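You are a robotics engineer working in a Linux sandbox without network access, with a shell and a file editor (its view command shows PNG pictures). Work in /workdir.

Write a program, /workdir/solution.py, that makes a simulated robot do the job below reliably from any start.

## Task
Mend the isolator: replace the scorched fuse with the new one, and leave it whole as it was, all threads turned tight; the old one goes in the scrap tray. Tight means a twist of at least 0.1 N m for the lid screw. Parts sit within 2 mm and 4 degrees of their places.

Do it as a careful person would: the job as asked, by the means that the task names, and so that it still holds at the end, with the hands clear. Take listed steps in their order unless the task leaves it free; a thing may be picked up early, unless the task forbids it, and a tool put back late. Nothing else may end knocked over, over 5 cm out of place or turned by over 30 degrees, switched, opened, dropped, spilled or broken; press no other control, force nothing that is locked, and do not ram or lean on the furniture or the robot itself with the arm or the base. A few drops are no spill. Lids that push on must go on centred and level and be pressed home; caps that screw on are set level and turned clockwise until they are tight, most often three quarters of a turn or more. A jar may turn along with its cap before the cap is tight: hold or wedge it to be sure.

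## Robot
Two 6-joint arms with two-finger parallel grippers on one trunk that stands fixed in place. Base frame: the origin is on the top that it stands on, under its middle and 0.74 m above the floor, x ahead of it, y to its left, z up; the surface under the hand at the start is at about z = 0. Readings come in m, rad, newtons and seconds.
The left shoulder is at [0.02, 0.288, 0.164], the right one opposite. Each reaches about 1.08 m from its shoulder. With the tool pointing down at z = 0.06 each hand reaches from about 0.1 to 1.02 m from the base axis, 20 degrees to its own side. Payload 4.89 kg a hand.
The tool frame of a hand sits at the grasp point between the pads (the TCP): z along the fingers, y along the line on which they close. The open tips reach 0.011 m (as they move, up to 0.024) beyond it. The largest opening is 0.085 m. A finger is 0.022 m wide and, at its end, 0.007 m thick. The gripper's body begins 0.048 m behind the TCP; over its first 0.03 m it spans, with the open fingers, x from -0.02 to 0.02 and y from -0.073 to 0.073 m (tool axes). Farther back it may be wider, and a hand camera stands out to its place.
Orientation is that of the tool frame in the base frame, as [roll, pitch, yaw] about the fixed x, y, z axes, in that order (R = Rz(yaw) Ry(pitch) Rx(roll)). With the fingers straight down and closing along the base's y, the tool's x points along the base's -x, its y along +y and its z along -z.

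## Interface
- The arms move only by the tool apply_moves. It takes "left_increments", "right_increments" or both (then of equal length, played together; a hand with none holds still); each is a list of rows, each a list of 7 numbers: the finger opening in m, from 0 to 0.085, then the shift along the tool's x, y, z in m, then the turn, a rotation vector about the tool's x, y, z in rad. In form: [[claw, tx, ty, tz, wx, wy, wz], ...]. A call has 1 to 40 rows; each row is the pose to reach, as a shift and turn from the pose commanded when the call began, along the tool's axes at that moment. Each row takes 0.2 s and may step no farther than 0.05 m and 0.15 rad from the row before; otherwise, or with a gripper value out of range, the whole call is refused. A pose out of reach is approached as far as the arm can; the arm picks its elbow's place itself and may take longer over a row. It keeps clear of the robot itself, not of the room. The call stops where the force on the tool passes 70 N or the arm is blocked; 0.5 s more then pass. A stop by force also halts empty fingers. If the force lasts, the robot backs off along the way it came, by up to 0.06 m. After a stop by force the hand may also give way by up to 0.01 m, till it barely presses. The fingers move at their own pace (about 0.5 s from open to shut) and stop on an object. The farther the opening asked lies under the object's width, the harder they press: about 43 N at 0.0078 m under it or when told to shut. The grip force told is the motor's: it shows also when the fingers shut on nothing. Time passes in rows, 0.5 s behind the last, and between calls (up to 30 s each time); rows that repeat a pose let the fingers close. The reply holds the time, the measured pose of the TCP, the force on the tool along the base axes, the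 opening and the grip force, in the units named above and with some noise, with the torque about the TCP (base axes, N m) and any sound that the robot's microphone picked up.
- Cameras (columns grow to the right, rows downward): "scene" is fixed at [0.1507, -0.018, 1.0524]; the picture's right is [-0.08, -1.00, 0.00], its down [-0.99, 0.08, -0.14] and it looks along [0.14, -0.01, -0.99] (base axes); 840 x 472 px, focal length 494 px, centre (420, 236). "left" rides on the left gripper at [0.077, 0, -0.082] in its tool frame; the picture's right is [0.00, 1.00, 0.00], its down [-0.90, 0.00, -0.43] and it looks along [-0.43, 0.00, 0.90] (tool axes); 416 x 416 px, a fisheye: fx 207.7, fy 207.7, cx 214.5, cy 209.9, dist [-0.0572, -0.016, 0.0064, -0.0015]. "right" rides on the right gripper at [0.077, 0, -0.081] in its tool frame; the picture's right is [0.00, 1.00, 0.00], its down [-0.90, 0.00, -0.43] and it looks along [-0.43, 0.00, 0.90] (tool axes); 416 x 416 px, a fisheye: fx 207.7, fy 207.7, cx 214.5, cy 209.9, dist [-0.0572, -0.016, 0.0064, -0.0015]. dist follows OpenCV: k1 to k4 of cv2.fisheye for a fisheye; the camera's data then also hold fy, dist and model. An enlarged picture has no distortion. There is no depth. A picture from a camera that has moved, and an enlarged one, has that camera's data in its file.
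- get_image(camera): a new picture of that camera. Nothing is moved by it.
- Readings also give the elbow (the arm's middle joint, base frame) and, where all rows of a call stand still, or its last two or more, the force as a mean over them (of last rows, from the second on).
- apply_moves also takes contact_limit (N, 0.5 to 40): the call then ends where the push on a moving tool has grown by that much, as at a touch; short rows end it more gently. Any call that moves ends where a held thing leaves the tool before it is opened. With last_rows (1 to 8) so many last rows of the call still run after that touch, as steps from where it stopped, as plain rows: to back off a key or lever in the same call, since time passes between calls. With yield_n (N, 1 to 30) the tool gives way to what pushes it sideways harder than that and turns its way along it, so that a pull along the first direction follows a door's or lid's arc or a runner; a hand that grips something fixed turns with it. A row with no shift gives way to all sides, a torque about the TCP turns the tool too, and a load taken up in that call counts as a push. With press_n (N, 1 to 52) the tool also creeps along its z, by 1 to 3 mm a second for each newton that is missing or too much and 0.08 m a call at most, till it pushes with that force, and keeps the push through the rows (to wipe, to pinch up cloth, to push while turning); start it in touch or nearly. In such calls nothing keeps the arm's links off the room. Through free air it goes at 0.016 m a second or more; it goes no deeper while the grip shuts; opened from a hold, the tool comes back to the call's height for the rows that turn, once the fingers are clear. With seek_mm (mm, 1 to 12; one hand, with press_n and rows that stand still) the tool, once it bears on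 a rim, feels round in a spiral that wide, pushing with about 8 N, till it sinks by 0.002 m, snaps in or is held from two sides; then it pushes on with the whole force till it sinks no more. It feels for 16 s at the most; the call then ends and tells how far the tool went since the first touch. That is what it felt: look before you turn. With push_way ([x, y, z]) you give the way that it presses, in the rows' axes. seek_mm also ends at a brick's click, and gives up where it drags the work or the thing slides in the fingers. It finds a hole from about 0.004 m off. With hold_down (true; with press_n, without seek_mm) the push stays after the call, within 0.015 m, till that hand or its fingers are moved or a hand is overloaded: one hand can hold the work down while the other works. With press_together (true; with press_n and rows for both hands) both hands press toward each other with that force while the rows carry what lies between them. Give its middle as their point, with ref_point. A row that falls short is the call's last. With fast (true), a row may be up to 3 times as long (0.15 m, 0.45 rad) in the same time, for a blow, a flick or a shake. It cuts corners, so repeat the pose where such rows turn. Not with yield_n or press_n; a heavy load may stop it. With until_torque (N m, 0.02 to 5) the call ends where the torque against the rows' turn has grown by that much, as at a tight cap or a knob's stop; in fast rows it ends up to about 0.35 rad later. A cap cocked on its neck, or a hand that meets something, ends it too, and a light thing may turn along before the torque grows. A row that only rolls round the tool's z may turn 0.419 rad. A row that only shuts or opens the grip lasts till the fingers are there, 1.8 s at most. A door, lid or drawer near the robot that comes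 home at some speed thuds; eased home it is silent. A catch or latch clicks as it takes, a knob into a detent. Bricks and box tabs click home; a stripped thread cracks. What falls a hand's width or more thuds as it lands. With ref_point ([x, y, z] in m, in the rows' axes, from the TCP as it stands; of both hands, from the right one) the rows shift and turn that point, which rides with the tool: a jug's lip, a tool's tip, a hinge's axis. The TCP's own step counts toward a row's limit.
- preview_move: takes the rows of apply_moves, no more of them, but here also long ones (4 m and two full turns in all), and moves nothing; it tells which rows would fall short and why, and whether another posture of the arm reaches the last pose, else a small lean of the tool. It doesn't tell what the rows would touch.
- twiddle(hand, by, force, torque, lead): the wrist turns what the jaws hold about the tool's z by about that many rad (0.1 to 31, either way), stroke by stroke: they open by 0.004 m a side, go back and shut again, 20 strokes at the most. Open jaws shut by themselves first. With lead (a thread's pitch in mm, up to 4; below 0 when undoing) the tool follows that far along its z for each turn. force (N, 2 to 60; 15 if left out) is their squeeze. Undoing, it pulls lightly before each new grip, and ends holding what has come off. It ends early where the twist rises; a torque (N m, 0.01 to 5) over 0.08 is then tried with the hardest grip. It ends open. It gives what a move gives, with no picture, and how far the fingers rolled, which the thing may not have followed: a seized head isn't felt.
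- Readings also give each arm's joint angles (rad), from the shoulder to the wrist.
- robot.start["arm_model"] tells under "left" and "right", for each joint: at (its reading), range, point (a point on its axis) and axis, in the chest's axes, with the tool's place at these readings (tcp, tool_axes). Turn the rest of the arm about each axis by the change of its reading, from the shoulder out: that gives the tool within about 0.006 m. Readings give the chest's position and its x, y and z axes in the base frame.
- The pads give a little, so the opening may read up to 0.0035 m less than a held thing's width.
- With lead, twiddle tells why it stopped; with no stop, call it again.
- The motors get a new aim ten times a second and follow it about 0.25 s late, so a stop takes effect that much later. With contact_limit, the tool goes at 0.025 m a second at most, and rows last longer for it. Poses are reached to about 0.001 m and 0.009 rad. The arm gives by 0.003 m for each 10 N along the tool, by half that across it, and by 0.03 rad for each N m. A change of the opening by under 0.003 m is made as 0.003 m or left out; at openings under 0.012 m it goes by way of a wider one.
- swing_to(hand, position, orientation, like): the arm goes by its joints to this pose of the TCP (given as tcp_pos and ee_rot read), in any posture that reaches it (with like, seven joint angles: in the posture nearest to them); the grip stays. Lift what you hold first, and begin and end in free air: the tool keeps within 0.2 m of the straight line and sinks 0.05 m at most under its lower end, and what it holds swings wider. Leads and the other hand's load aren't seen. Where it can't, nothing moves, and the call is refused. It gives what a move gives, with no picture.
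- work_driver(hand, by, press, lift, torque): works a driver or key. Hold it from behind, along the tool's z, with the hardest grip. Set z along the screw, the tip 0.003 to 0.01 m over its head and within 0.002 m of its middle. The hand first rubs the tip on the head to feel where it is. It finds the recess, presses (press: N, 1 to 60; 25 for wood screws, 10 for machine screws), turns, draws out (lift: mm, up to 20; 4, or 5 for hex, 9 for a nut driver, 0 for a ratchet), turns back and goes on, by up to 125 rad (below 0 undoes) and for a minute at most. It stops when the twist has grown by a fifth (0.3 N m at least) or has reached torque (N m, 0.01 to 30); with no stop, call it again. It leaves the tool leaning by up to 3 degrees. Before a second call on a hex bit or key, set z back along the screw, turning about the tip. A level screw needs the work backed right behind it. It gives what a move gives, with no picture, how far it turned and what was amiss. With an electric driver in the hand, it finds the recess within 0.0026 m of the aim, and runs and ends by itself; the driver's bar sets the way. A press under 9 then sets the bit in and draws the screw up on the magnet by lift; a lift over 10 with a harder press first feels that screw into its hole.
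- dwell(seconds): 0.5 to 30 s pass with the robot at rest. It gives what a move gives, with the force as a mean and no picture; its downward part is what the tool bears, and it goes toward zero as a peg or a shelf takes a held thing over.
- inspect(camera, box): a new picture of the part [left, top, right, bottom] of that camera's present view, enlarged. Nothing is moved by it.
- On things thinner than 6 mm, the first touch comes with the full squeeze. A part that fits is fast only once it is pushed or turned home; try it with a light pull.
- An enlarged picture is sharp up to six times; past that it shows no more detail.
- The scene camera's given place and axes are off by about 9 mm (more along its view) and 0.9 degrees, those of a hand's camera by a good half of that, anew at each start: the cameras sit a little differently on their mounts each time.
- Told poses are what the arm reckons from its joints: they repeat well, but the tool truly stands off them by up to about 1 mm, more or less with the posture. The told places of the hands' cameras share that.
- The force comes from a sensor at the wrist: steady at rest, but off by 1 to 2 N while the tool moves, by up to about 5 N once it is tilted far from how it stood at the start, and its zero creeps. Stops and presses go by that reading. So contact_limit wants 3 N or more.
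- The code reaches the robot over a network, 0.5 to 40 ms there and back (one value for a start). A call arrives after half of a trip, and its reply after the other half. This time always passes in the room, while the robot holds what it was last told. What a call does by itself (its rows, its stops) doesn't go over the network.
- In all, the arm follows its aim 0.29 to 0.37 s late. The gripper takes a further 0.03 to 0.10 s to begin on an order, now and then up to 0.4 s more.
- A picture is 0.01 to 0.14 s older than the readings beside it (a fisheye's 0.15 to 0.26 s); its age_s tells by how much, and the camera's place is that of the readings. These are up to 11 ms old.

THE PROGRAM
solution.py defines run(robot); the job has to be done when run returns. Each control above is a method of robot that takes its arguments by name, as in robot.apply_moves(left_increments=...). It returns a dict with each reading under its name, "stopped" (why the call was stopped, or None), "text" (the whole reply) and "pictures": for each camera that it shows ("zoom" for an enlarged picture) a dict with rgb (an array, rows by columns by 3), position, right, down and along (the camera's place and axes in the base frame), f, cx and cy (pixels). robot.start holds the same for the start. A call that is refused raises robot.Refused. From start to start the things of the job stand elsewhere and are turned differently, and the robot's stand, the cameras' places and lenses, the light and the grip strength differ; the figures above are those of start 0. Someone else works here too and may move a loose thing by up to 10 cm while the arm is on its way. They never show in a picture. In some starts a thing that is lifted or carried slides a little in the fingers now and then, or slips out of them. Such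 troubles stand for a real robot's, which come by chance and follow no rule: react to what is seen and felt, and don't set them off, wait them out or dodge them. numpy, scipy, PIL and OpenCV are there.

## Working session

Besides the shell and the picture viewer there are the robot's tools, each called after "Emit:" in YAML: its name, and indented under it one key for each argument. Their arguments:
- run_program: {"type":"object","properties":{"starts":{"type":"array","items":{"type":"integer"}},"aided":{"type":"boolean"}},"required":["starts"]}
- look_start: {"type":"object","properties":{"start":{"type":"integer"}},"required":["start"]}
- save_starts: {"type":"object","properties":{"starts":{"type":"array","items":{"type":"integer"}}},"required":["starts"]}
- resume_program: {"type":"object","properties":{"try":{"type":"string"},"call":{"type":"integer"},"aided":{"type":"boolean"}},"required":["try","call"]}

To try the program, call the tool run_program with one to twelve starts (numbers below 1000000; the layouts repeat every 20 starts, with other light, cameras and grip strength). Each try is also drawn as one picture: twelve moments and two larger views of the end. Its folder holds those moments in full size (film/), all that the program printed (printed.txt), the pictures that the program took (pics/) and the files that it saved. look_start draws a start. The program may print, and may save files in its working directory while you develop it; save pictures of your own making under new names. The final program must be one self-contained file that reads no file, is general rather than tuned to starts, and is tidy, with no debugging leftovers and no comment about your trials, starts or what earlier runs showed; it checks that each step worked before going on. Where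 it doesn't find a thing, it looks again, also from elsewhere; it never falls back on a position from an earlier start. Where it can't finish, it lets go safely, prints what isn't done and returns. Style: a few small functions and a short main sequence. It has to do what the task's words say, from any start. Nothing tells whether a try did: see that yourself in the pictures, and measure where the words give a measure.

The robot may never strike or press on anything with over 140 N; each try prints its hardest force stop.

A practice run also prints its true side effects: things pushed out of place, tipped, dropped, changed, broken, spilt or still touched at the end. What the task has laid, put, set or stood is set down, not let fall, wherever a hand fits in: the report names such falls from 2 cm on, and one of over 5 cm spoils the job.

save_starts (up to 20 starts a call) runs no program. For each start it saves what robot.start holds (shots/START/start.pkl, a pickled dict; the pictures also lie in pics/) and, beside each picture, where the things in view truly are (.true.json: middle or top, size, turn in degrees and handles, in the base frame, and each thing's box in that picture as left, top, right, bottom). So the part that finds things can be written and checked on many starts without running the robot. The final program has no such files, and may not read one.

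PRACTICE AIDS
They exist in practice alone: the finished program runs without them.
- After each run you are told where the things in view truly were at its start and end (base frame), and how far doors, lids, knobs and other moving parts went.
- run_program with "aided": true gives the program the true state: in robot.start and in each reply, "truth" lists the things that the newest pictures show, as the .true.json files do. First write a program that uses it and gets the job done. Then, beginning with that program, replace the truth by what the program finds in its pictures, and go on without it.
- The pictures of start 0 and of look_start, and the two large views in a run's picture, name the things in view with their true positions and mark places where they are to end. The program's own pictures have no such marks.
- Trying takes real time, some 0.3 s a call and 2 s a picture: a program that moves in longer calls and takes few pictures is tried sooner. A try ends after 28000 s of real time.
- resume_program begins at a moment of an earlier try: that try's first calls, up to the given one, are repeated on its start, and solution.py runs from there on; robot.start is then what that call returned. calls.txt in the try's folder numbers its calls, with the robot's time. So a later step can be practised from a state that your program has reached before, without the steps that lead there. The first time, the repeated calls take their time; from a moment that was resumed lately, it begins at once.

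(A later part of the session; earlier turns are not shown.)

Emit:
run_program:
  starts: [5008,5029,5050,5071,5092,5113,5134,5155,5176,5197,5218,5239]

```text
start 5008: the program ran to its end; ended at 648 s after 401 calls; force stops 0; side effects: none; picture: runs/058_start5008/film.png
truly, at the start (base frame, m): isolator middle [0.163, -0.172, 0.026], turned -151.0 degrees; isolator lid middle [0.166, -0.178, 0.059], turned -151.0 degrees; new fuse middle [0.347, -0.125, 0.011], turned 67.0 degrees; lid screw middle [0.243, -0.136, 0.049], turned -151.0 degrees; lid screw middle [0.088, -0.22, 0.049], turned -151.0 degrees; orange service plug middle [0.124, -0.201, 0.057], turned -151.0 degrees; scrap top [0.37, 0.085, 0.004], turned -88.0 degrees; electric cross screwdriver middle [0.364, -0.539, 0.159], turned -110.0 degrees; way bar (green end pushed in: it drives in; red: o middle [0.36, -0.537, 0.108], slid to 0.005 (shut -0.005, open 0.005); electric cross screwdriver shaft middle [0.365, -0.539, 0.055], turned to -0.0 degrees (shut 0.0, open 360.0); tool block middle [0.365, -0.539, 0.035], turned -110.0 degrees; leaflet middle [0.7, -0.154, 0.133], turned -92.0 degrees; fuse rest middle [0.4, -0.355, 0.009], turned -87.0 degrees; screw stand middle [0.315, -0.355, 0.009], turned -92.0 degrees; scrap tray middle [0.37, 0.085, 0.011], turned -88.0 degrees
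truly, at the end (base frame, m): isolator middle [0.163, -0.173, 0.026], turned -152.0 degrees; isolator lid middle [0.166, -0.178, 0.059], turned -152.0 degrees; new fuse middle [0.193, -0.164, 0.027], turned 28.0 degrees; lid screw middle [0.243, -0.136, 0.049], turned -170.0 degrees; lid screw middle [0.088, -0.22, 0.049], turned -6.0 degrees; orange service plug middle [0.124, -0.201, 0.057], turned -152.0 degrees; scorched fuse middle [0.37, 0.085, 0.015], turned -178.0 degrees; scrap top [0.37, 0.085, 0.004], turned -88.0 degrees; electric cross screwdriver middle [0.362, -0.541, 0.159], turned -110.0 degrees; way bar (green end pushed in: it drives in; red: o middle [0.359, -0.539, 0.108], slid to 0.005 (shut -0.005, open 0.005); fuse rest middle [0.4, -0.355, 0.009], turned -87.0 degrees; screw stand middle [0.315, -0.355, 0.009], turned -92.0 degrees; electric cross screwdriver shaft middle [0.365, -0.541, 0.055], turned to 2313.6 degrees (shut 0.0, open 360.0); tool block middle [0.365, -0.54, 0.035], turned -110.0 degrees
truly, parts that move: way bar (green end pushed in: it drives in; red: o slides from -5 (shut) to 5 (open) mm: 5 at the start, -5 to 5 on the way, 5 at the end; electric cross screwdriver shaft turns from 0 (shut) to 360 (open) degrees: -0 at the start, -0 to 5457.2 on the way, 2313.6 at the end
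The isolator is mended.

start 5029: the program ran to its end; ended at 633 s after 411 calls; force stops 0; side effects: none; picture: runs/058_start5029/film.png
truly, at the start (base frame, m): isolator middle [0.311, -0.123, 0.026], turned -91.0 degrees; isolator lid middle [0.318, -0.123, 0.059], turned -91.0 degrees; new fuse middle [0.436, -0.213, 0.011], turned 161.0 degrees; lid screw middle [0.32, -0.035, 0.049], turned -91.0 degrees; lid screw middle [0.316, -0.211, 0.049], turned -91.0 degrees; orange service plug middle [0.317, -0.171, 0.057], turned -91.0 degrees; scrap top [0.32, 0.135, 0.004], turned -88.0 degrees; fuse rest middle [0.35, -0.305, 0.009], turned -87.0 degrees; leaflet middle [0.646, -0.176, 0.133], turned -94.0 degrees; scrap tray middle [0.32, 0.135, 0.011], turned -88.0 degrees; tool block middle [0.212, -0.494, 0.035], turned -115.0 degrees; screw stand middle [0.265, -0.305, 0.009], turned -92.0 degrees; return tags bin middle [0.695, 0.41, 0.04], turned -88.0 degrees
truly, at the end (base frame, m): isolator middle [0.311, -0.123, 0.026], turned -91.0 degrees; isolator lid middle [0.318, -0.123, 0.059], turned -91.0 degrees; new fuse middle [0.318, -0.092, 0.027], turned -91.0 degrees; lid screw middle [0.32, -0.035, 0.049], turned -145.0 degrees; lid screw middle [0.315, -0.211, 0.049], turned 96.0 degrees; orange service plug middle [0.316, -0.171, 0.057], turned -92.0 degrees; scorched fuse middle [0.32, 0.137, 0.015], turned -88.0 degrees; scrap top [0.32, 0.135, 0.004], turned -88.0 degrees; electric cross screwdriver middle [0.212, -0.492, 0.159], turned -115.0 degrees; way bar (green end pushed in: it drives in; red: o middle [0.207, -0.49, 0.109], slid to 0.005 (shut -0.005, open 0.005); fuse rest middle [0.35, -0.305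, 0.009], turned -87.0 degrees; screw stand middle [0.265, -0.305, 0.009], turned -92.0 degrees; leaflet middle [0.646, -0.176, 0.133], turned -94.0 degrees; tool block middle [0.211, -0.493, 0.035], turned -115.0 degrees
truly, parts that move: electric cross screwdriver shaft turns from 0 (shut) to 360 (open) degrees: -0 at the start, -98.8 to 6030.2 on the way, 2878 at the end; way bar (green end pushed in: it drives in; red: o slides from -5 (shut) to 5 (open) mm: 5 at the start, -5 to 5 on the way, 5 at the end
The isolator is mended.

start 5050: the program ran to its end; ended at 1374 s after 964 calls; force stops 0; side effects: none; picture: runs/058_start5050/film.png
truly, at the start (base frame, m): isolator middle [0.231, -0.092, 0.026], turned -71.0 degrees; isolator lid middle [0.237, -0.09, 0.059], turned -71.0 degrees; new fuse middle [0.446, -0.255, 0.011], turned -97.0 degrees; lid screw middle [0.208, -0.007, 0.049], turned -71.0 degrees; lid screw middle [0.266, -0.173, 0.049], turned -71.0 degrees; orange service plug middle [0.253, -0.135, 0.057], turned -71.0 degrees; scrap top [0.32, 0.135, 0.004], turned -88.0 degrees; leaflet middle [0.652, -0.007, 0.133], turned -87.0 degrees; fuse rest middle [0.35, -0.305, 0.009], turned -87.0 degrees; electric cross screwdriver middle [0.238, -0.466, 0.159], turned -109.0 degrees; way bar (green end pushed in: it drives in; red: o middle [0.234, -0.464, 0.108], slid to 0.005 (shut -0.005, open 0.005); screw stand middle [0.265, -0.305, 0.009], turned -92.0 degrees; electric cross screwdriver shaft middle [0.239, -0.466, 0.055], turned to -0.0 degrees (shut 0.0, open 360.0); tool block middle [0.239, -0.466, 0.035], turned -109.0 degrees; scrap tray middle [0.32, 0.135, 0.011], turned -88.0 degrees;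 return tags bin middle [0.695, 0.41, 0.04], turned -88.0 degrees
truly, at the end (base frame, m): isolator middle [0.232, -0.093, 0.026], turned -70.0 degrees; isolator lid middle [0.238, -0.092, 0.059], turned -70.0 degrees; new fuse middle [0.228, -0.063, 0.027], turned -70.0 degrees; lid screw middle [0.208, -0.008, 0.053], turned 80.0 degrees; lid screw middle [0.335, -0.253, 0.004], turned 23.0 degrees; orange service plug middle [0.369, -0.07, 0.027], turned -71.0 degrees; scorched fuse middle [0.32, 0.137, 0.015], turned -88.0 degrees; scrap top [0.32, 0.135, 0.004], turned -88.0 degrees; electric cross screwdriver middle [0.24, -0.465, 0.159], turned -109.0 degrees; way bar (green end pushed in: it drives in; red: o middle [0.235, -0.463, 0.109], slid to 0.005 (shut -0.005, open 0.005); fuse rest middle [0.35, -0.305, 0.009], turned -87.0 degrees; electric cross screwdriver shaft middle [0.24, -0.465, 0.055], turned to -5408.2 degrees (shut 0.0, open 360.0); screw stand middle [0.265, -0.305, 0.009], turned -92.0 degrees; tool block middle [0.239, -0.465, 0.035], turned -109.0 degrees
truly, parts that move: way bar (green end pushed in: it drives in; red: o slides from -5 (shut) to 5 (open) mm: 5 at the start, -5 to 5 on the way, 5 at the end; electric cross screwdriver shaft turns from 0 (shut) to 360 (open) degrees: -0 at the start, -5408.2 to 5591.1 on the way, -5408.2 at the end
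Mishap: a lid screw does not turn
Mishap: a lid screw does not turn
Mishap: a lid screw does not turn
Mishap: a lid screw does not turn
Mishap: a lid screw does not turn
Not done: tighten the lid screws; press the plug home

start 5071: the program ran to its end; ended at 651 s after 404 calls; force stops 0; side effects: none; picture: runs/058_start5071/film.png
truly, at the start (base frame, m): isolator middle [0.238, -0.105, 0.026], turned -59.0 degrees; isolator lid middle [0.244, -0.101, 0.059], turned -59.0 degrees; new fuse middle [0.448, -0.35, 0.011], turned 66.0 degrees; lid screw middle [0.199, -0.026, 0.049], turned -59.0 degrees; lid screw middle [0.289, -0.177, 0.049], turned -59.0 degrees; orange service plug middle [0.268, -0.143, 0.057], turned -59.0 degrees; scrap top [0.32, 0.135, 0.004], turned -88.0 degrees; electric cross screwdriver middle [0.27, -0.484, 0.159], turned -91.0 degrees; leaflet middle [0.629, -0.151, 0.133], turned -99.0 degrees; scrap tray middle [0.32, 0.135, 0.011], turned -88.0 degrees; tool block middle [0.271, -0.485, 0.035], turned -91.0 degrees; fuse rest middle [0.35, -0.305, 0.009], turned -87.0 degrees; return tags bin middle [0.695, 0.41, 0.04], turned -88.0 degrees; screw stand middle [0.265, -0.305, 0.009], turned -92.0 degrees
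truly, at the end (base frame, m): isolator middle [0.238, -0.105, 0.026], turned -59.0 degrees; isolator lid middle [0.244, -0.101, 0.059], turned -60.0 degrees; new fuse middle [0.228, -0.076, 0.027], turned 121.0 degrees; lid screw middle [0.199, -0.026, 0.049], turned 9.0 degrees; lid screw middle [0.288, -0.177, 0.049], turned 54.0 degrees; orange service plug middle [0.268, -0.143, 0.057], turned -60.0 degrees; scorched fuse middle [0.32, 0.136, 0.015], turned -88.0 degrees; scrap top [0.32, 0.135, 0.004], turned -88.0 degrees; electric cross screwdriver middle [0.272, -0.486, 0.159], turned -91.0 degrees; way bar (green end pushed in: it drives in; red: o middle [0.267, -0.486, 0.109], slid to 0.005 (shut -0.005, open 0.005); fuse rest middle [0.35, -0.305, 0.009], turned -87.0 degrees; screw stand middle [0.265, -0.305, 0.009], turned -92.0 degrees; tool block middle [0.272, -0.485, 0.035], turned -91.0 degrees; leaflet middle [0.629, -0.151, 0.133], turned -99.0 degrees
truly, parts that move: way bar (green end pushed in: it drives in; red: o slides from -5 (shut) to 5 (open) mm: 5 at the start, -5 to 5 on the way, 5 at the end; electric cross screwdriver shaft turns from 0 (shut) to 360 (open) degrees: -0 at the start, -78.5 to 4596.5 on the way, 1455.9 at the end
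The isolator is mended.

start 5092: the program ran to its end; ended at 613 s after 384 calls; force stops 0; side effects: none; picture: runs/058_start5092/film.png
truly, at the start (base frame, m): isolator middle [0.426, -0.039, 0.026], turned -110.0 degrees; isolator lid middle [0.432, -0.041, 0.059], turned -110.0 degrees; new fuse middle [0.373, -0.189, 0.011], turned 30.0 degrees; lid screw middle [0.463, 0.041, 0.049], turned -110.0 degrees; lid screw middle [0.402, -0.124, 0.049], turned -110.0 degrees; orange service plug middle [0.416, -0.086, 0.057], turned -110.0 degrees; scrap top [0.37, 0.185, 0.004], turned -88.0 degrees; leaflet middle [0.688, -0.122, 0.133], turned -90.0 degrees; fuse rest middle [0.409, -0.295, 0.009], turned -68.0 degrees; scrap tray middle [0.37, 0.185, 0.011], turned -88.0 degrees; screw stand middle [0.315, -0.255, 0.009], turned -92.0 degrees
truly, at the end (base frame, m): isolator middle [0.426, -0.039, 0.026], turned -110.0 degrees; isolator lid middle [0.432, -0.041, 0.059], turned -110.0 degrees; new fuse middle [0.442, -0.014, 0.027], turned 70.0 degrees; lid screw middle [0.463, 0.041, 0.049], turned -125.0 degrees; lid screw middle [0.402, -0.124, 0.049], turned 112.0 degrees; orange service plug middle [0.416, -0.086, 0.057], turned -110.0 degrees; scorched fuse middle [0.37, 0.186, 0.015], turned -88.0 degrees; scrap top [0.37, 0.185, 0.004], turned -88.0 degrees; electric cross screwdriver middle [0.242, -0.431, 0.159], turned -114.0 degrees; way bar (green end pushed in: it drives in; red: o middle [0.239, -0.43, 0.108], slid to 0.005 (shut -0.005, open 0.005); fuse rest middle [0.409, -0.295, 0.009], turned -68.0 degrees; screw stand middle [0.315, -0.255, 0.009], turned -92.0 degrees; tool block middle [0.245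, -0.432, 0.035], turned -114.0 degrees
truly, parts that move: way bar (green end pushed in: it drives in; red: o slides from -5 (shut) to 5 (open) mm: 5 at the start, -5 to 5 on the way, 5 at the end; electric cross screwdriver shaft turns from 0 (shut) to 360 (open) degrees: -0 at the start, -109.1 to 6410.4 on the way, 3257.9 at the end
The isolator is mended.

start 5113: the program ran to its end; ended at 656 s after 400 calls; force stops 0; side effects: none; picture: runs/058_start5113/film.png
truly, at the start (base frame, m): isolator middle [0.182, -0.08, 0.026], turned -93.0 degrees; isolator lid middle [0.189, -0.08, 0.059], turned -93.0 degrees; new fuse middle [0.314, -0.2, 0.011], turned -4.0 degrees; lid screw middle [0.194, 0.008, 0.049], turned -93.0 degrees; lid screw middle [0.183, -0.168, 0.049], turned -93.0 degrees; orange service plug middle [0.186, -0.128, 0.057], turned -93.0 degrees; scrap top [0.32, 0.135, 0.004], turned -88.0 degrees; electric cross screwdriver middle [0.375, -0.461, 0.159], turned -52.0 degrees; leaflet middle [0.641, -0.149, 0.133], turned -88.0 degrees; way bar (green end pushed in: it drives in; red: o middle [0.372, -0.464, 0.108], slid to 0.005 (shut -0.005, open 0.005); electric cross screwdriver shaft middle [0.376, -0.461, 0.055], turned to -0.0 degrees (shut 0.0, open 360.0); fuse rest middle [0.35, -0.305, 0.009], turned -87.0 degrees; tool block middle [0.376, -0.46, 0.035], turned -52.0 degrees; scrap tray middle [0.32, 0.135, 0.011], turned -88.0 degrees; screw stand middle [0.265, -0.305, 0.009], turned -92.0 degrees; return tags bin middle [0.695, 0.41, 0.04], turned -88.0 degrees
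truly, at the end (base frame, m): isolator middle [0.182, -0.08, 0.026], turned -93.0 degrees; isolator lid middle [0.189, -0.081, 0.059], turned -93.0 degrees; new fuse middle [0.19, -0.05, 0.027], turned 87.0 degrees; lid screw middle [0.194, 0.008, 0.049], turned 175.0 degrees; lid screw middle [0.183, -0.168, 0.049], turned -32.0 degrees; orange service plug middle [0.186, -0.128, 0.057], turned -93.0 degrees; scorched fuse middle [0.32, 0.136, 0.015], turned -88.0 degrees; scrap top [0.32, 0.135, 0.004], turned -88.0 degrees; electric cross screwdriver middle [0.376, -0.463, 0.159], turned -52.0 degrees; fuse rest middle [0.35, -0.305, 0.009], turned -87.0 degrees; tool block middle [0.375, -0.46, 0.035], turned -52.0 degrees; screw stand middle [0.265, -0.305, 0.009], turned -92.0 degrees; leaflet middle [0.641, -0.149, 0.133], turned -88.0 degrees
truly, parts that move: way bar (green end pushed in: it drives in; red: o slides from -5 (shut) to 5 (open) mm: 5 at the start, -5 to 5 on the way, 5 at the end; electric cross screwdriver shaft turns from 0 (shut) to 360 (open) degrees: -0 at the start, -0 to 6398.7 on the way, 3239.5 at the end
The isolator is mended.

start 5134: the program ran to its end; ended at 694 s after 442 calls; force stops 0; side effects: none; picture: runs/058_start5134/film.png
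truly, at the start (base frame, m): isolator middle [0.313, -0.091, 0.026], turned -88.0 degrees; isolator lid middle [0.319, -0.09, 0.059], turned -88.0 degrees; new fuse middle [0.172, -0.097, 0.011], turned -85.0 degrees; lid screw middle [0.317, -0.002, 0.049], turned -88.0 degrees; lid screw middle [0.321, -0.178, 0.049], turned -88.0 degrees; orange service plug middle [0.32, -0.138, 0.057], turned -88.0 degrees; scrap top [0.32, 0.135, 0.004], turned -88.0 degrees; leaflet middle [0.527, -0.136, 0.133], turned -94.0 degrees; scrap tray middle [0.32, 0.135, 0.011], turned -88.0 degrees; fuse rest middle [0.35, -0.305, 0.009], turned -87.0 degrees; return tags bin middle [0.695, 0.41, 0.04], turned -88.0 degrees
truly, at the end (base frame, m): isolator middle [0.312, -0.091, 0.026], turned -88.0 degrees; isolator lid middle [0.319, -0.09, 0.059], turned -89.0 degrees; new fuse middle [0.318, -0.06, 0.027], turned -88.0 degrees; lid screw middle [0.316, -0.003, 0.049], turned -113.0 degrees; lid screw middle [0.321, -0.178, 0.049], turned -157.0 degrees; orange service plug middle [0.32, -0.138, 0.057], turned -89.0 degrees; scorched fuse middle [0.32, 0.137, 0.015], turned -88.0 degrees; scrap top [0.32, 0.135, 0.004], turned -88.0 degrees; electric cross screwdriver middle [0.25, -0.466, 0.159], turned -84.0 degrees; way bar (green end pushed in: it drives in; red: o middle [0.245, -0.468, 0.109], slid to 0.005 (shut -0.005, open 0.005); leaflet middle [0.527, -0.136, 0.133], turned -94.0 degrees; fuse rest middle [0.35, -0.305, 0.009], turned -87.0 degrees; electric cross screwdriver shaft middle [0.249, -0.468, 0.055], turned to 2265.2 degrees (shut 0.0, open 360.0); screw stand middle [0.265, -0.305, 0.009], turned -92.0 degrees; tool block middle [0.249, -0.468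, 0.035], turned -84.0 degrees
truly, parts that move: way bar (green end pushed in: it drives in; red: o slides from -5 (shut) to 5 (open) mm: 5 at the start, -5 to 5 on the way, 5 at the end; electric cross screwdriver shaft turns from 0 (shut) to 360 (open) degrees: -0 at the start, -0 to 5389.6 on the way, 2265.2 at the end
Mishap: something slipped out of the fingers
The isolator is mended.

start 5155: the program ran to its end; ended at 839 s after 558 calls; force stops 0; side effects: none; picture: runs/058_start5155/film.png
truly, at the start (base frame, m): isolator middle [0.354, -0.095, 0.026], turned -108.0 degrees; isolator lid middle [0.36, -0.097, 0.059], turned -108.0 degrees; new fuse middle [0.422, -0.352, 0.011], turned -177.0 degrees; lid screw middle [0.387, -0.013, 0.049], turned -108.0 degrees; lid screw middle [0.333, -0.181, 0.049], turned -108.0 degrees; orange service plug middle [0.345, -0.143, 0.057], turned -108.0 degrees; scrap top [0.32, 0.135, 0.004], turned -88.0 degrees; electric cross screwdriver middle [0.421, -0.46, 0.159], turned -77.0 degrees; way bar (green end pushed in: it drives in; red: o middle [0.416, -0.461, 0.108], slid to 0.005 (shut -0.005, open 0.005); leaflet middle [0.598, -0.131, 0.133], turned -97.0 degrees; electric cross screwdriver shaft middle [0.422, -0.46, 0.055], turned to -0.0 degrees (shut 0.0, open 360.0); tool block middle [0.422, -0.46, 0.035], turned -77.0 degrees; fuse rest middle [0.35, -0.305, 0.009], turned -87.0 degrees; scrap tray middle [0.32, 0.135, 0.011], turned -88.0 degrees; screw stand middle [0.265, -0.305, 0.009], turned -92.0 degrees; return tags bin middle [0.695, 0.41, 0.04], turned -88.0 degrees
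truly, at the end (base frame, m): isolator middle [0.352, -0.096, 0.026], turned -107.0 degrees; isolator lid middle [0.359, -0.098, 0.059], turned -107.0 degrees; new fuse middle [0.367, -0.069, 0.027], turned -107.0 degrees; lid screw middle [0.384, -0.014, 0.049], turned -111.0 degrees; lid screw middle [0.332, -0.182, 0.049], turned -132.0 degrees; orange service plug middle [0.344, -0.144, 0.057], turned -107.0 degrees; scorched fuse middle [0.321, 0.136, 0.015], turned -88.0 degrees; scrap top [0.32, 0.135, 0.004], turned -88.0 degrees; electric cross screwdriver middle [0.422, -0.461, 0.159], turned -77.0 degrees; way bar (green end pushed in: it drives in; red: o middle [0.417, -0.461, 0.109], slid to 0.005 (shut -0.005, open 0.005); electric cross screwdriver shaft middle [0.422, -0.46, 0.055], turned to 2373.0 degrees (shut 0.0, open 360.0); fuse rest middle [0.35, -0.305, 0.009], turned -87.0 degrees; tool block middle [0.422, -0.46, 0.035], turned -77.0 degrees; screw stand middle [0.265, -0.305, 0.009], turned -92.0 degrees; leaflet middle [0.598, -0.131, 0.133], turned -97.0 degrees
truly, parts that move: way bar (green end pushed in: it drives in; red: o slides from -5 (shut) to 5 (open) mm: 5 at the start, -5 to 5 on the way, 5 at the end; electric cross screwdriver shaft turns from 0 (shut) to 360 (open) degrees: -0 at the start, -0 to 5569.1 on the way, 2373 at the end
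The isolator is mended.

start 5176: the program ran to its end; ended at 673 s after 424 calls; force stops 0; side effects: none; picture: runs/058_start5176/film.png
truly, at the start (base frame, m): isolator middle [0.269, -0.114, 0.026], turned -105.0 degrees; isolator lid middle [0.275, -0.115, 0.059], turned -105.0 degrees; new fuse middle [0.101, -0.041, 0.011], turned -80.0 degrees; lid screw middle [0.298, -0.03, 0.049], turned -105.0 degrees; lid screw middle [0.253, -0.2, 0.049], turned -105.0 degrees; orange service plug middle [0.263, -0.162, 0.057], turned -105.0 degrees; scrap top [0.22, 0.135, 0.004], turned -88.0 degrees; leaflet middle [0.528, -0.07, 0.133], turned -90.0 degrees; electric cross screwdriver middle [0.211, -0.453, 0.159], turned -109.0 degrees; way bar (green end pushed in: it drives in; red: o middle [0.207, -0.452, 0.108], slid to 0.005 (shut -0.005, open 0.005); electric cross screwdriver shaft middle [0.212, -0.454, 0.055], turned to -0.0 degrees (shut 0.0, open 360.0); tool block middle [0.212, -0.454, 0.035], turned -109.0 degrees; fuse rest middle [0.25, -0.305, 0.009], turned -87.0 degrees; return tags bin middle [0.595, 0.41, 0.04], turned -88.0 degrees; scrap tray middle [0.22, 0.135, 0.011], turned -88.0 degrees; screw stand middle [0.165, -0.305, 0.009], turned -92.0 degrees
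truly, at the end (base frame, m): isolator middle [0.269, -0.114, 0.026], turned -104.0 degrees; isolator lid middle [0.275, -0.116, 0.059], turned -104.0 degrees; lid screw middle [0.297, -0.03, 0.049], turned -141.0 degrees; lid screw middle [0.253, -0.2, 0.049], turned 56.0 degrees; orange service plug middle [0.263, -0.162, 0.057], turned -104.0 degrees; scorched fuse middle [0.22, 0.137, 0.015], turned -88.0 degrees; scrap top [0.22, 0.135, 0.004], turned -88.0 degrees; electric cross screwdriver middle [0.211, -0.451, 0.159], turned -109.0 degrees; way bar (green end pushed in: it drives in; red: o middle [0.206, -0.451, 0.108], slid to 0.005 (shut -0.005, open 0.005); fuse rest middle [0.25, -0.305, 0.009], turned -87.0 degrees; leaflet middle [0.528, -0.07, 0.133], turned -90.0 degrees; tool block middle [0.212, -0.454, 0.035], turned -109.0 degrees; return tags bin middle [0.595, 0.41, 0.04], turned -88.0 degrees; screw stand middle [0.165, -0.305, 0.009], turned -92.0 degrees
truly, parts that move: way bar (green end pushed in: it drives in; red: o slides from -5 (shut) to 5 (open) mm: 5 at the start, -5 to 5 on the way, 5 at the end; electric cross screwdriver shaft turns from 0 (shut) to 360 (open) degrees: -0 at the start, -109.4 to 5658.8 on the way, 2500.8 at the end
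The isolator is mended.

start 5197: the program ran to its end; ended at 830 s after 527 calls; force stops 0; side effects: none; picture: runs/058_start5197/film.png
truly, at the start (base frame, m): isolator middle [0.176, -0.079, 0.026], turned -102.0 degrees; isolator lid middle [0.183, -0.081, 0.059], turned -102.0 degrees; new fuse middle [0.497, -0.3, 0.011], turned -158.0 degrees; lid screw middle [0.2, 0.005, 0.049], turned -102.0 degrees; orange service plug middle [0.173, -0.128, 0.057], turned -102.0 degrees; scrap top [0.407, 0.022, 0.004], turned -176.0 degrees; electric cross screwdriver middle [0.351, -0.414, 0.159], turned -91.0 degrees; leaflet middle [0.665, 0.019, 0.133], turned -91.0 degrees; way bar (green end pushed in: it drives in; red: o middle [0.347, -0.413, 0.108], slid to 0.005 (shut -0.005, open 0.005); electric cross screwdriver shaft middle [0.352, -0.414, 0.055], turned to -0.0 degrees (shut 0.0, open 360.0); tool block middle [0.352, -0.414, 0.035], turned -91.0 degrees; fuse rest middle [0.4, -0.255, 0.009], turned -87.0 degrees; scrap tray middle [0.407, 0.022, 0.011], turned -176.0 degrees; screw stand middle [0.315, -0.255, 0.009], turned -92.0 degrees
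truly, at the end (base frame, m): isolator middle [0.176, -0.08, 0.026], turned -102.0 degrees; isolator lid middle [0.183, -0.081, 0.059], turned -102.0 degrees; new fuse middle [0.188, -0.051, 0.027], turned -102.0 degrees; lid screw middle [0.2, 0.005, 0.049], turned -65.0 degrees; lid screw middle [0.164, -0.167, 0.049], turned -145.0 degrees; orange service plug middle [0.173, -0.128, 0.057], turned -102.0 degrees; scorched fuse middle [0.41, 0.022, 0.015], turned -176.0 degrees; scrap top [0.407, 0.022, 0.004], turned -176.0 degrees; electric cross screwdriver middle [0.35, -0.41, 0.159], turned -91.0 degrees; way bar (green end pushed in: it drives in; red: o middle [0.346, -0.411, 0.108], slid to 0.005 (shut -0.005, open 0.005); electric cross screwdriver shaft middle [0.351, -0.413, 0.055], turned to 2806.1 degrees (shut 0.0, open 360.0); tool block middle [0.351, -0.413, 0.035], turned -91.0 degrees; fuse rest middle [0.4, -0.255, 0.009], turned -87.0 degrees; screw stand middle [0.315, -0.255, 0.009], turned -92.0 degrees
truly, parts that move: way bar (green end pushed in: it drives in; red: o slides from -5 (shut) to 5 (open) mm: 5 at the start, -5 to 5 on the way, 5 at the end; electric cross screwdriver shaft turns from 0 (shut) to 360 (open) degrees: -0 at the start, -0 to 5927.6 on the way, 2806.1 at the end
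Mishap: something slipped out of the fingers
Mishap: something slipped out of the fingers
The isolator is mended.

start 5218: the program ran to its end; ended at 638 s after 411 calls; force stops 0; side effects: none; picture: runs/058_start5218/film.png
truly, at the start (base frame, m): isolator middle [0.262, -0.072, 0.026], turned -89.0 degrees; isolator lid middle [0.268, -0.072, 0.059], turned -89.0 degrees; new fuse middle [0.465, -0.016, 0.011], turned 27.0 degrees; lid screw middle [0.267, 0.016, 0.049], turned -89.0 degrees; lid screw middle [0.269, -0.16, 0.049], turned -89.0 degrees; orange service plug middle [0.269, -0.12, 0.057], turned -89.0 degrees; scrap top [0.37, 0.185, 0.004], turned -88.0 degrees; electric cross screwdriver middle [0.371, -0.43, 0.159], turned -92.0 degrees; leaflet middle [0.644, 0.038, 0.133], turned -80.0 degrees; way bar (green end pushed in: it drives in; red: o middle [0.367, -0.43, 0.108], slid to 0.005 (shut -0.005, open 0.005); electric cross screwdriver shaft middle [0.372, -0.43, 0.055], turned to -0.0 degrees (shut 0.0, open 360.0); fuse rest middle [0.4, -0.255, 0.009], turned -87.0 degrees; tool block middle [0.372, -0.431, 0.035], turned -92.0 degrees; scrap tray middle [0.37, 0.185, 0.011], turned -88.0 degrees; screw stand middle [0.315, -0.255, 0.009], turned -92.0 degrees; return tags bin middle [0.745, 0.46, 0.04], turned -88.0 degrees
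truly, at the end (base frame, m): isolator middle [0.262, -0.072, 0.026], turned -89.0 degrees; isolator lid middle [0.268, -0.072, 0.059], turned -89.0 degrees; new fuse middle [0.268, -0.042, 0.027], turned 91.0 degrees; lid screw middle [0.267, 0.016, 0.049], turned 124.0 degrees; lid screw middle [0.269, -0.16, 0.049], turned 29.0 degrees; orange service plug middle [0.269, -0.12, 0.057], turned -90.0 degrees; scorched fuse middle [0.37, 0.186, 0.015], turned -88.0 degrees; scrap top [0.37, 0.185, 0.004], turned -88.0 degrees; electric cross screwdriver middle [0.371, -0.43, 0.159], turned -92.0 degrees; way bar (green end pushed in: it drives in; red: o middle [0.366, -0.43, 0.109], slid to 0.005 (shut -0.005, open 0.005); tool block middle [0.372, -0.43, 0.035], turned -92.0 degrees; fuse rest middle [0.4, -0.255, 0.009], turned -87.0 degrees; screw stand middle [0.315, -0.255, 0.009], turned -92.0 degrees
truly, parts that move: way bar (green end pushed in: it drives in; red: o slides from -5 (shut) to 5 (open) mm: 5 at the start, -5 to 5 on the way, 5 at the end; electric cross screwdriver shaft turns from 0 (shut) to 360 (open) degrees: -0 at the start, -0 to 5651.2 on the way, 2563.9 at the end
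The isolator is mended.

start 5239: the program ran to its end; ended at 705 s after 427 calls; force stops 0; side effects: none; picture: runs/058_start5239/film.png
truly, at the start (base frame, m): isolator middle [0.252, -0.098, 0.026], turned -111.0 degrees; isolator lid middle [0.258, -0.1, 0.059], turned -111.0 degrees; new fuse middle [0.059, -0.172, 0.011], turned 172.0 degrees; lid screw middle [0.289, -0.018, 0.049], turned -111.0 degrees; lid screw middle [0.226, -0.183, 0.049], turned -111.0 degrees; orange service plug middle [0.241, -0.145, 0.057], turned -111.0 degrees; scrap top [0.22, 0.135, 0.004], turned -88.0 degrees; leaflet middle [0.518, 0.001, 0.133], turned -80.0 degrees; electric cross screwdriver middle [0.253, -0.456, 0.159], turned -118.0 degrees; way bar (green end pushed in: it drives in; red: o middle [0.249, -0.454, 0.108], slid to 0.005 (shut -0.005, open 0.005); electric cross screwdriver shaft middle [0.254, -0.457, 0.055], turned to -0.0 degrees (shut 0.0, open 360.0); fuse rest middle [0.25, -0.305, 0.009], turned -87.0 degrees; tool block middle [0.254, -0.457, 0.035], turned -118.0 degrees; return tags bin middle [0.595, 0.41, 0.04], turned -88.0 degrees; screw stand middle [0.165, -0.305, 0.009], turned -92.0 degrees; scrap tray middle [0.22, 0.135, 0.011], turned -88.0 degrees
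truly, at the end (base frame, m): isolator middle [0.251, -0.098, 0.026], turned -111.0 degrees; isolator lid middle [0.258, -0.101, 0.059], turned -111.0 degrees; lid screw middle [0.289, -0.018, 0.049], turned 87.0 degrees; lid screw middle [0.226, -0.183, 0.049], turned -23.0 degrees; orange service plug middle [0.24, -0.145, 0.057], turned -111.0 degrees; scorched fuse middle [0.22, 0.136, 0.015], turned -88.0 degrees; scrap top [0.22, 0.135, 0.004], turned -88.0 degrees; electric cross screwdriver middle [0.253, -0.46, 0.159], turned -118.0 degrees; way bar (green end pushed in: it drives in; red: o middle [0.248, -0.457, 0.109], slid to 0.005 (shut -0.005, open 0.005); fuse rest middle [0.25, -0.305, 0.009], turned -87.0 degrees; tool block middle [0.254, -0.458, 0.035], turned -118.0 degrees; return tags bin middle [0.595, 0.41, 0.04], turned -88.0 degrees; screw stand middle [0.165, -0.305, 0.009], turned -92.0 degrees; leaflet middle [0.518, 0.001, 0.133], turned -80.0 degrees
truly, parts that move: way bar (green end pushed in: it drives in; red: o slides from -5 (shut) to 5 (open) mm: 5 at the start, -5 to 5 on the way, 5 at the end; electric cross screwdriver shaft turns from 0 (shut) to 360 (open) degrees: -0 at the start, -0 to 5562.1 on the way, 2352.4 at the end
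The isolator is mended.
```

View /workdir/runs/058_start5050/film.png

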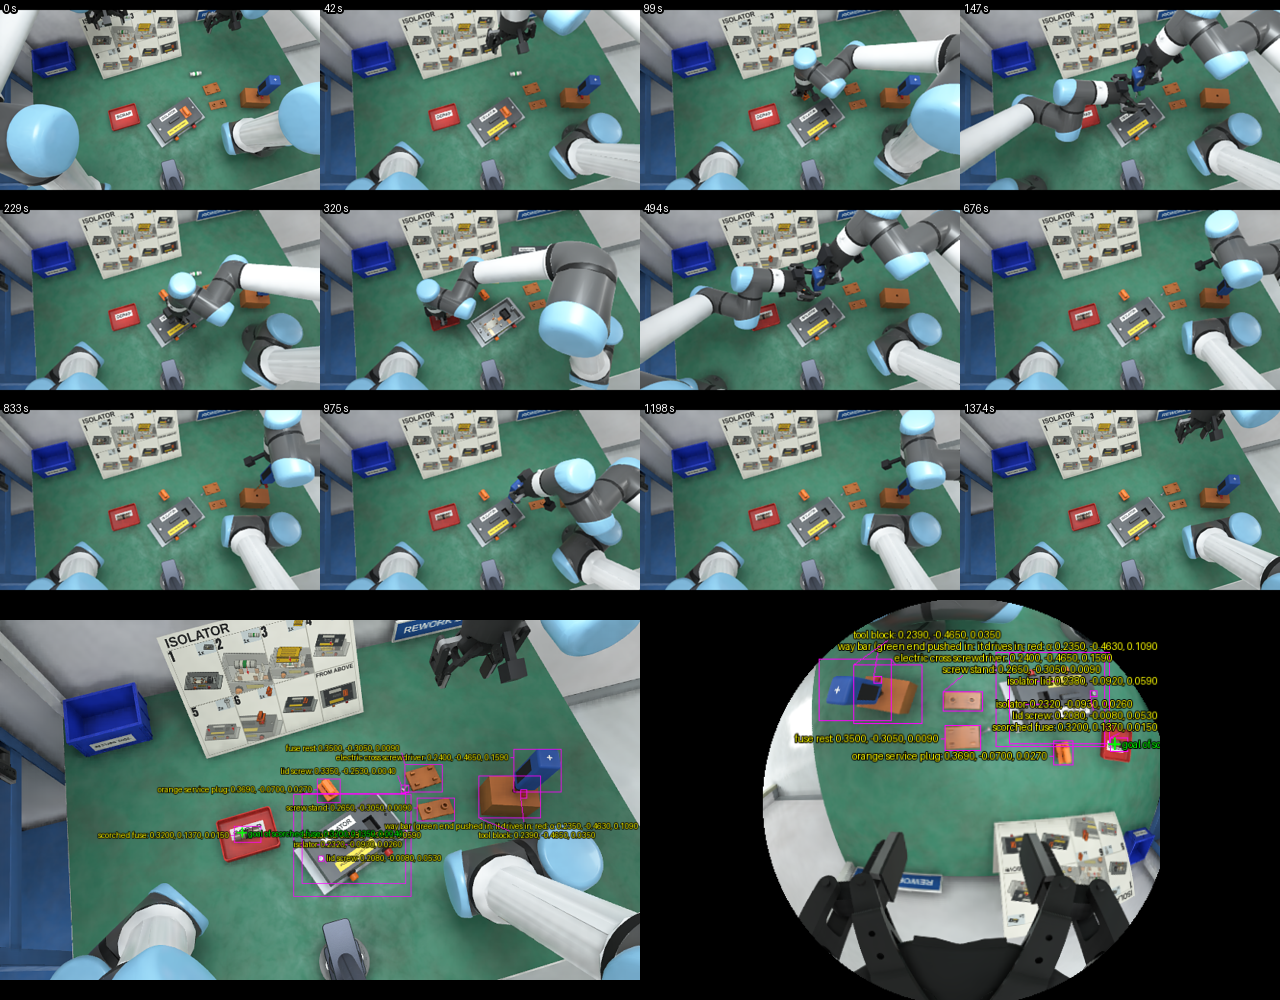

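```bash
cd /workdir/runs/058_start5050 && ls; ls pics | grep png | tr '\n' ' ' | cut -c1-3000; echo; grep -v apply_moves calls.txt | awk '{printf "%s:%s:%s ", $1,$2,substr($4,1,3)}' | cut -c1-2500; cat /workdir/dev/m.py
```

```text
calls.txt
film
film.png
pics
printed.txt
solution.py
000_left.png 000_right.png 000_scene.png 006_right.png 009_right.png 011_right.png 015_zoom.png 018_zoom.png 020_zoom.png 023_zoom.png 025_right.png 028_right.png 030_right.png 033_zoom.png 041_zoom.png 059_zoom.png 073_zoom.png 083_zoom.png 089_zoom.png 1010_zoom.png 1011_zoom.png 1015_zoom.png 1016_zoom.png 104_zoom.png 105_zoom.png 109_zoom.png 110_zoom.png 125_zoom.png 126_zoom.png 130_zoom.png 131_zoom.png 147_zoom.png 148_zoom.png 153_zoom.png 154_zoom.png 165_zoom.png 173_zoom.png 178_zoom.png 189_zoom.png 193_zoom.png 198_zoom.png 209_zoom.png 216_zoom.png 221_zoom.png 223_zoom.png 234_zoom.png 236_zoom.png 240_zoom.png 245_zoom.png 258_zoom.png 260_zoom.png 267_zoom.png 272_zoom.png 284_zoom.png 286_zoom.png 293_zoom.png 297_zoom.png 305_zoom.png 306_zoom.png 308_zoom.png 309_zoom.png 320_zoom.png 329_zoom.png 334_zoom.png 347_zoom.png 348_zoom.png 352_zoom.png 353_zoom.png 377_zoom.png 378_zoom.png 382_zoom.png 383_zoom.png 407_zoom.png 420_zoom.png 421_zoom.png 425_zoom.png 426_zoom.png 436_zoom.png 437_zoom.png 441_zoom.png 442_zoom.png 451_zoom.png 452_zoom.png 456_zoom.png 457_zoom.png 469_zoom.png 470_zoom.png 474_zoom.png 475_zoom.png 483_zoom.png 484_zoom.png 488_zoom.png 489_zoom.png 499_zoom.png 507_zoom.png 512_zoom.png 525_zoom.png 526_zoom.png 530_zoom.png 531_zoom.png 540_zoom.png 541_zoom.png 545_zoom.png 546_zoom.png 556_zoom.png 568_zoom.png 569_zoom.png 573_zoom.png 574_zoom.png 584_zoom.png 585_zoom.png 589_zoom.png 590_zoom.png 599_zoom.png 600_zoom.png 604_zoom.png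 605_zoom.png 617_zoom.png 618_zoom.png 622_zoom.png 623_zoom.png 632_zoom.png 637_zoom.png 642_zoom.png 655_zoom.png 656_zoom.png 660_zoom.png 661_zoom.png 670_zoom.png 671_zoom.png 675_zoom.png 676_zoom.png 686_zoom.png 698_zoom.png 699_zoom.png 703_zoom.png 704_zoom.png 713_zoom.png 714_zoom.png 718_zoom.png 719_zoom.png 729_zoom.png 730_zoom.png 734_zoom.png 735_zoom.png 746_zoom.png 747_zoom.png 751_zoom.png 752_zoom.png 761_zoom.png 770_zoom.png 775_zoom.png 787_zoom.png 788_zoom.png 792_zoom.png 793_zoom.png 803_zoom.png 804_zoom.png 808_zoom.png 809_zoom.png 818_zoom.png 830_zoom.png 831_zoom.png 835_zoom.png 836_zoom.png 846_zoom.png 847_zoom.png 851_zoom.png 852_zoom.png 861_zoom.png 862_zoom.png 866_zoom.png 867_zoom.png 878_zoom.png 879_zoom.png 883_zoom.png 884_zoom.png 893_zoom.png 902_zoom.png 907_zoom.png 919_zoom.png 920_zoom.png 924_zoom.png 925_zoom.png 934_zoom.png 935_zoom.png 940_zoom.png 941_zoom.png 950_zoom.png 962_zoom.png 963_zoom.png 967_zoom.png 968_zoom.png 977_zoom.png 978_zoom.png 982_zoom.png 983_zoom.png 993_zoom.png 994_zoom.png 998_zoom.png 999_zoom.png 

5:8.3:get 7:11.4:get 9:14.4:get 12:22.7:ins 14:26.6:ins 16:30.5:ins 18:34.4:ins 20:39.1:get 22:42.1:get 24:45.2:get 26:50.2:ins 33:59.2:ins 47:88.0:ins 58:108.2:ins 66:119.6:ins 71:131.2:ins 83:158.6:ins 84:158.7:ins 88:162.6:ins 89:162.6:ins 102:178.3:ins 103:178.4:ins 107:182.5:ins 108:182.5:ins 122:202.4:ins 123:202.4:ins 127:206.5:ins 128:206.5:ins 138:227.6:ins 145:236.5:ins 149:244.5:ins 159:261.7:ins 163:267.6:ins 167:274.9:ins 177:291.1:ins 184:300.1:ins 188:306.4:ins 190:308.1:ins 200:323.9:ins 202:326.9:ins 206:332.8:ins 210:339.9:ins 222:358.9:ins 224:361.8:ins 231:370.8:ins 235:377.5:ins 246:394.9:ins 248:398.8:ins 255:408.0:ins 259:415.4:ins 266:424.2:ins 267:424.2:ins 269:426.1:ins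 270:426.1:ins 280:455.3:ins 288:466.6:ins 293:478.2:ins 305:504.9:ins 306:505.0:ins 310:509.1:ins 311:509.1:ins 334:536.8:ins 335:536.9:ins 339:540.9:ins 340:541.0:ins 363:570.2:ins 375:597.0:ins 376:597.1:ins 380:601.7:ins 381:601.7:ins 390:611.9:ins 391:612.0:ins 395:616.1:ins 396:616.1:ins 405:626.4:ins 406:626.5:ins 410:630.5:ins 411:630.6:ins 419:640.9:dwe 422:646.8:ins 423:646.8:ins 427:650.9:ins 428:651.0:ins 436:660.0:ins 437:660.1:ins 441:664.0:ins 442:664.1:ins 451:677.1:ins 459:688.7:ins 464:700.4:ins 476:727.2:ins 477:727.2:ins 481:731.3:ins 482:731.4:ins 491:741.6:ins 492:741.7:ins 496:745.9:ins 497:746.0:ins 506:757.8:ins 518:784.7:ins 519:784.8:ins 523:789.0:ins 524:789.0:ins 533:799.5:ins 534:799.6:ins 538:803.7:ins 539:803.7:ins 548:814.0:ins 549:814.1:ins 553:818.1:ins 554:818.2:ins 562:828.5:dwe 565:834.4:ins 566:834.4:ins 570:838.4:ins 571:838.4:ins 580:851.5:ins 585:859.8:ins 590:871.4:ins 602:898.0:ins 603:898.1:ins 607:902.1:ins 608:902.1:ins 617:912.7:ins 618:912.8:ins 622:916.8:ins 623:916.8:ins 632:928.9:ins 644:955.6:ins 645:955.7:ins 649:959.7:ins 650:959.7:ins 659:970.4:ins 660:970.5:ins 664:974.5:ins 665:974.5:ins 674:985.2:ins 675:985.2:ins 679:989.2:ins 680:989.3:ins 688:999.5:dwe 691:1005.4:ins 692:1005.5:ins 696:1009.5:ins 697:1009.5:ins 706:1022.5:ins 714:1034.1:ins 719:1045.9:ins 731:1072.8:ins 732:1072.8:ins 736:1076.8:ins 737:1076.8:ins 746:1087.2:ins 747:1087.3:ins 751:1091.2:ins 752:1091.3:ins 761:1102.9:ins 773:1129.7:ins 774:1129.8:ins 778:1133.8:ins 779:1133.9:ins 788:1144.3:ins 789:1144.4:ins 793:1148.3:ins 794:1148.4:ins 803:1158.6:ins 804:1158.7:ins 808:1162.7:ins 809:1162.7:ins 817:1173.0:dwe 820:1179.1:ins 821:1179.2:ins 825:1183.1:ins 826:1183.1:ins 835:1196.2:ins 843:1207.7:ins 848:1219.5:ins 860:1246.5:ins 861:1246
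import cv2,numpy as np,sys,glob
size,cols=int(sys.argv[1]),int(sys.argv[2]); ims=[]
for a in sys.argv[3:]:
    r,ks=a.split(':')
    for k in ks.split(','):
        im=cv2.resize(cv2.imread(glob.glob(f'/workdir/runs/{r}/pics/{int(k):03d}_*.png')[0]),(size,size),interpolation=cv2.INTER_AREA); cv2.putText(im,r[-4:]+' '+k,(5,20),0,0.6,(0,255,255),2); ims.append(im)
while len(ims)%cols: ims.append(0*ims[0])
cv2.imwrite('/workdir/pics/m.png',np.vstack([np.hstack(ims[i:i+cols]) for i in range(0,len(ims),cols)]))
```

```bash
cd /workdir/dev && python3 m.py 330 5 058_start5050:104,110,125,131,147,165,173,178,286,293,297,305,306,308,309,320,347,353,377,383
```

```text
(no output)
```

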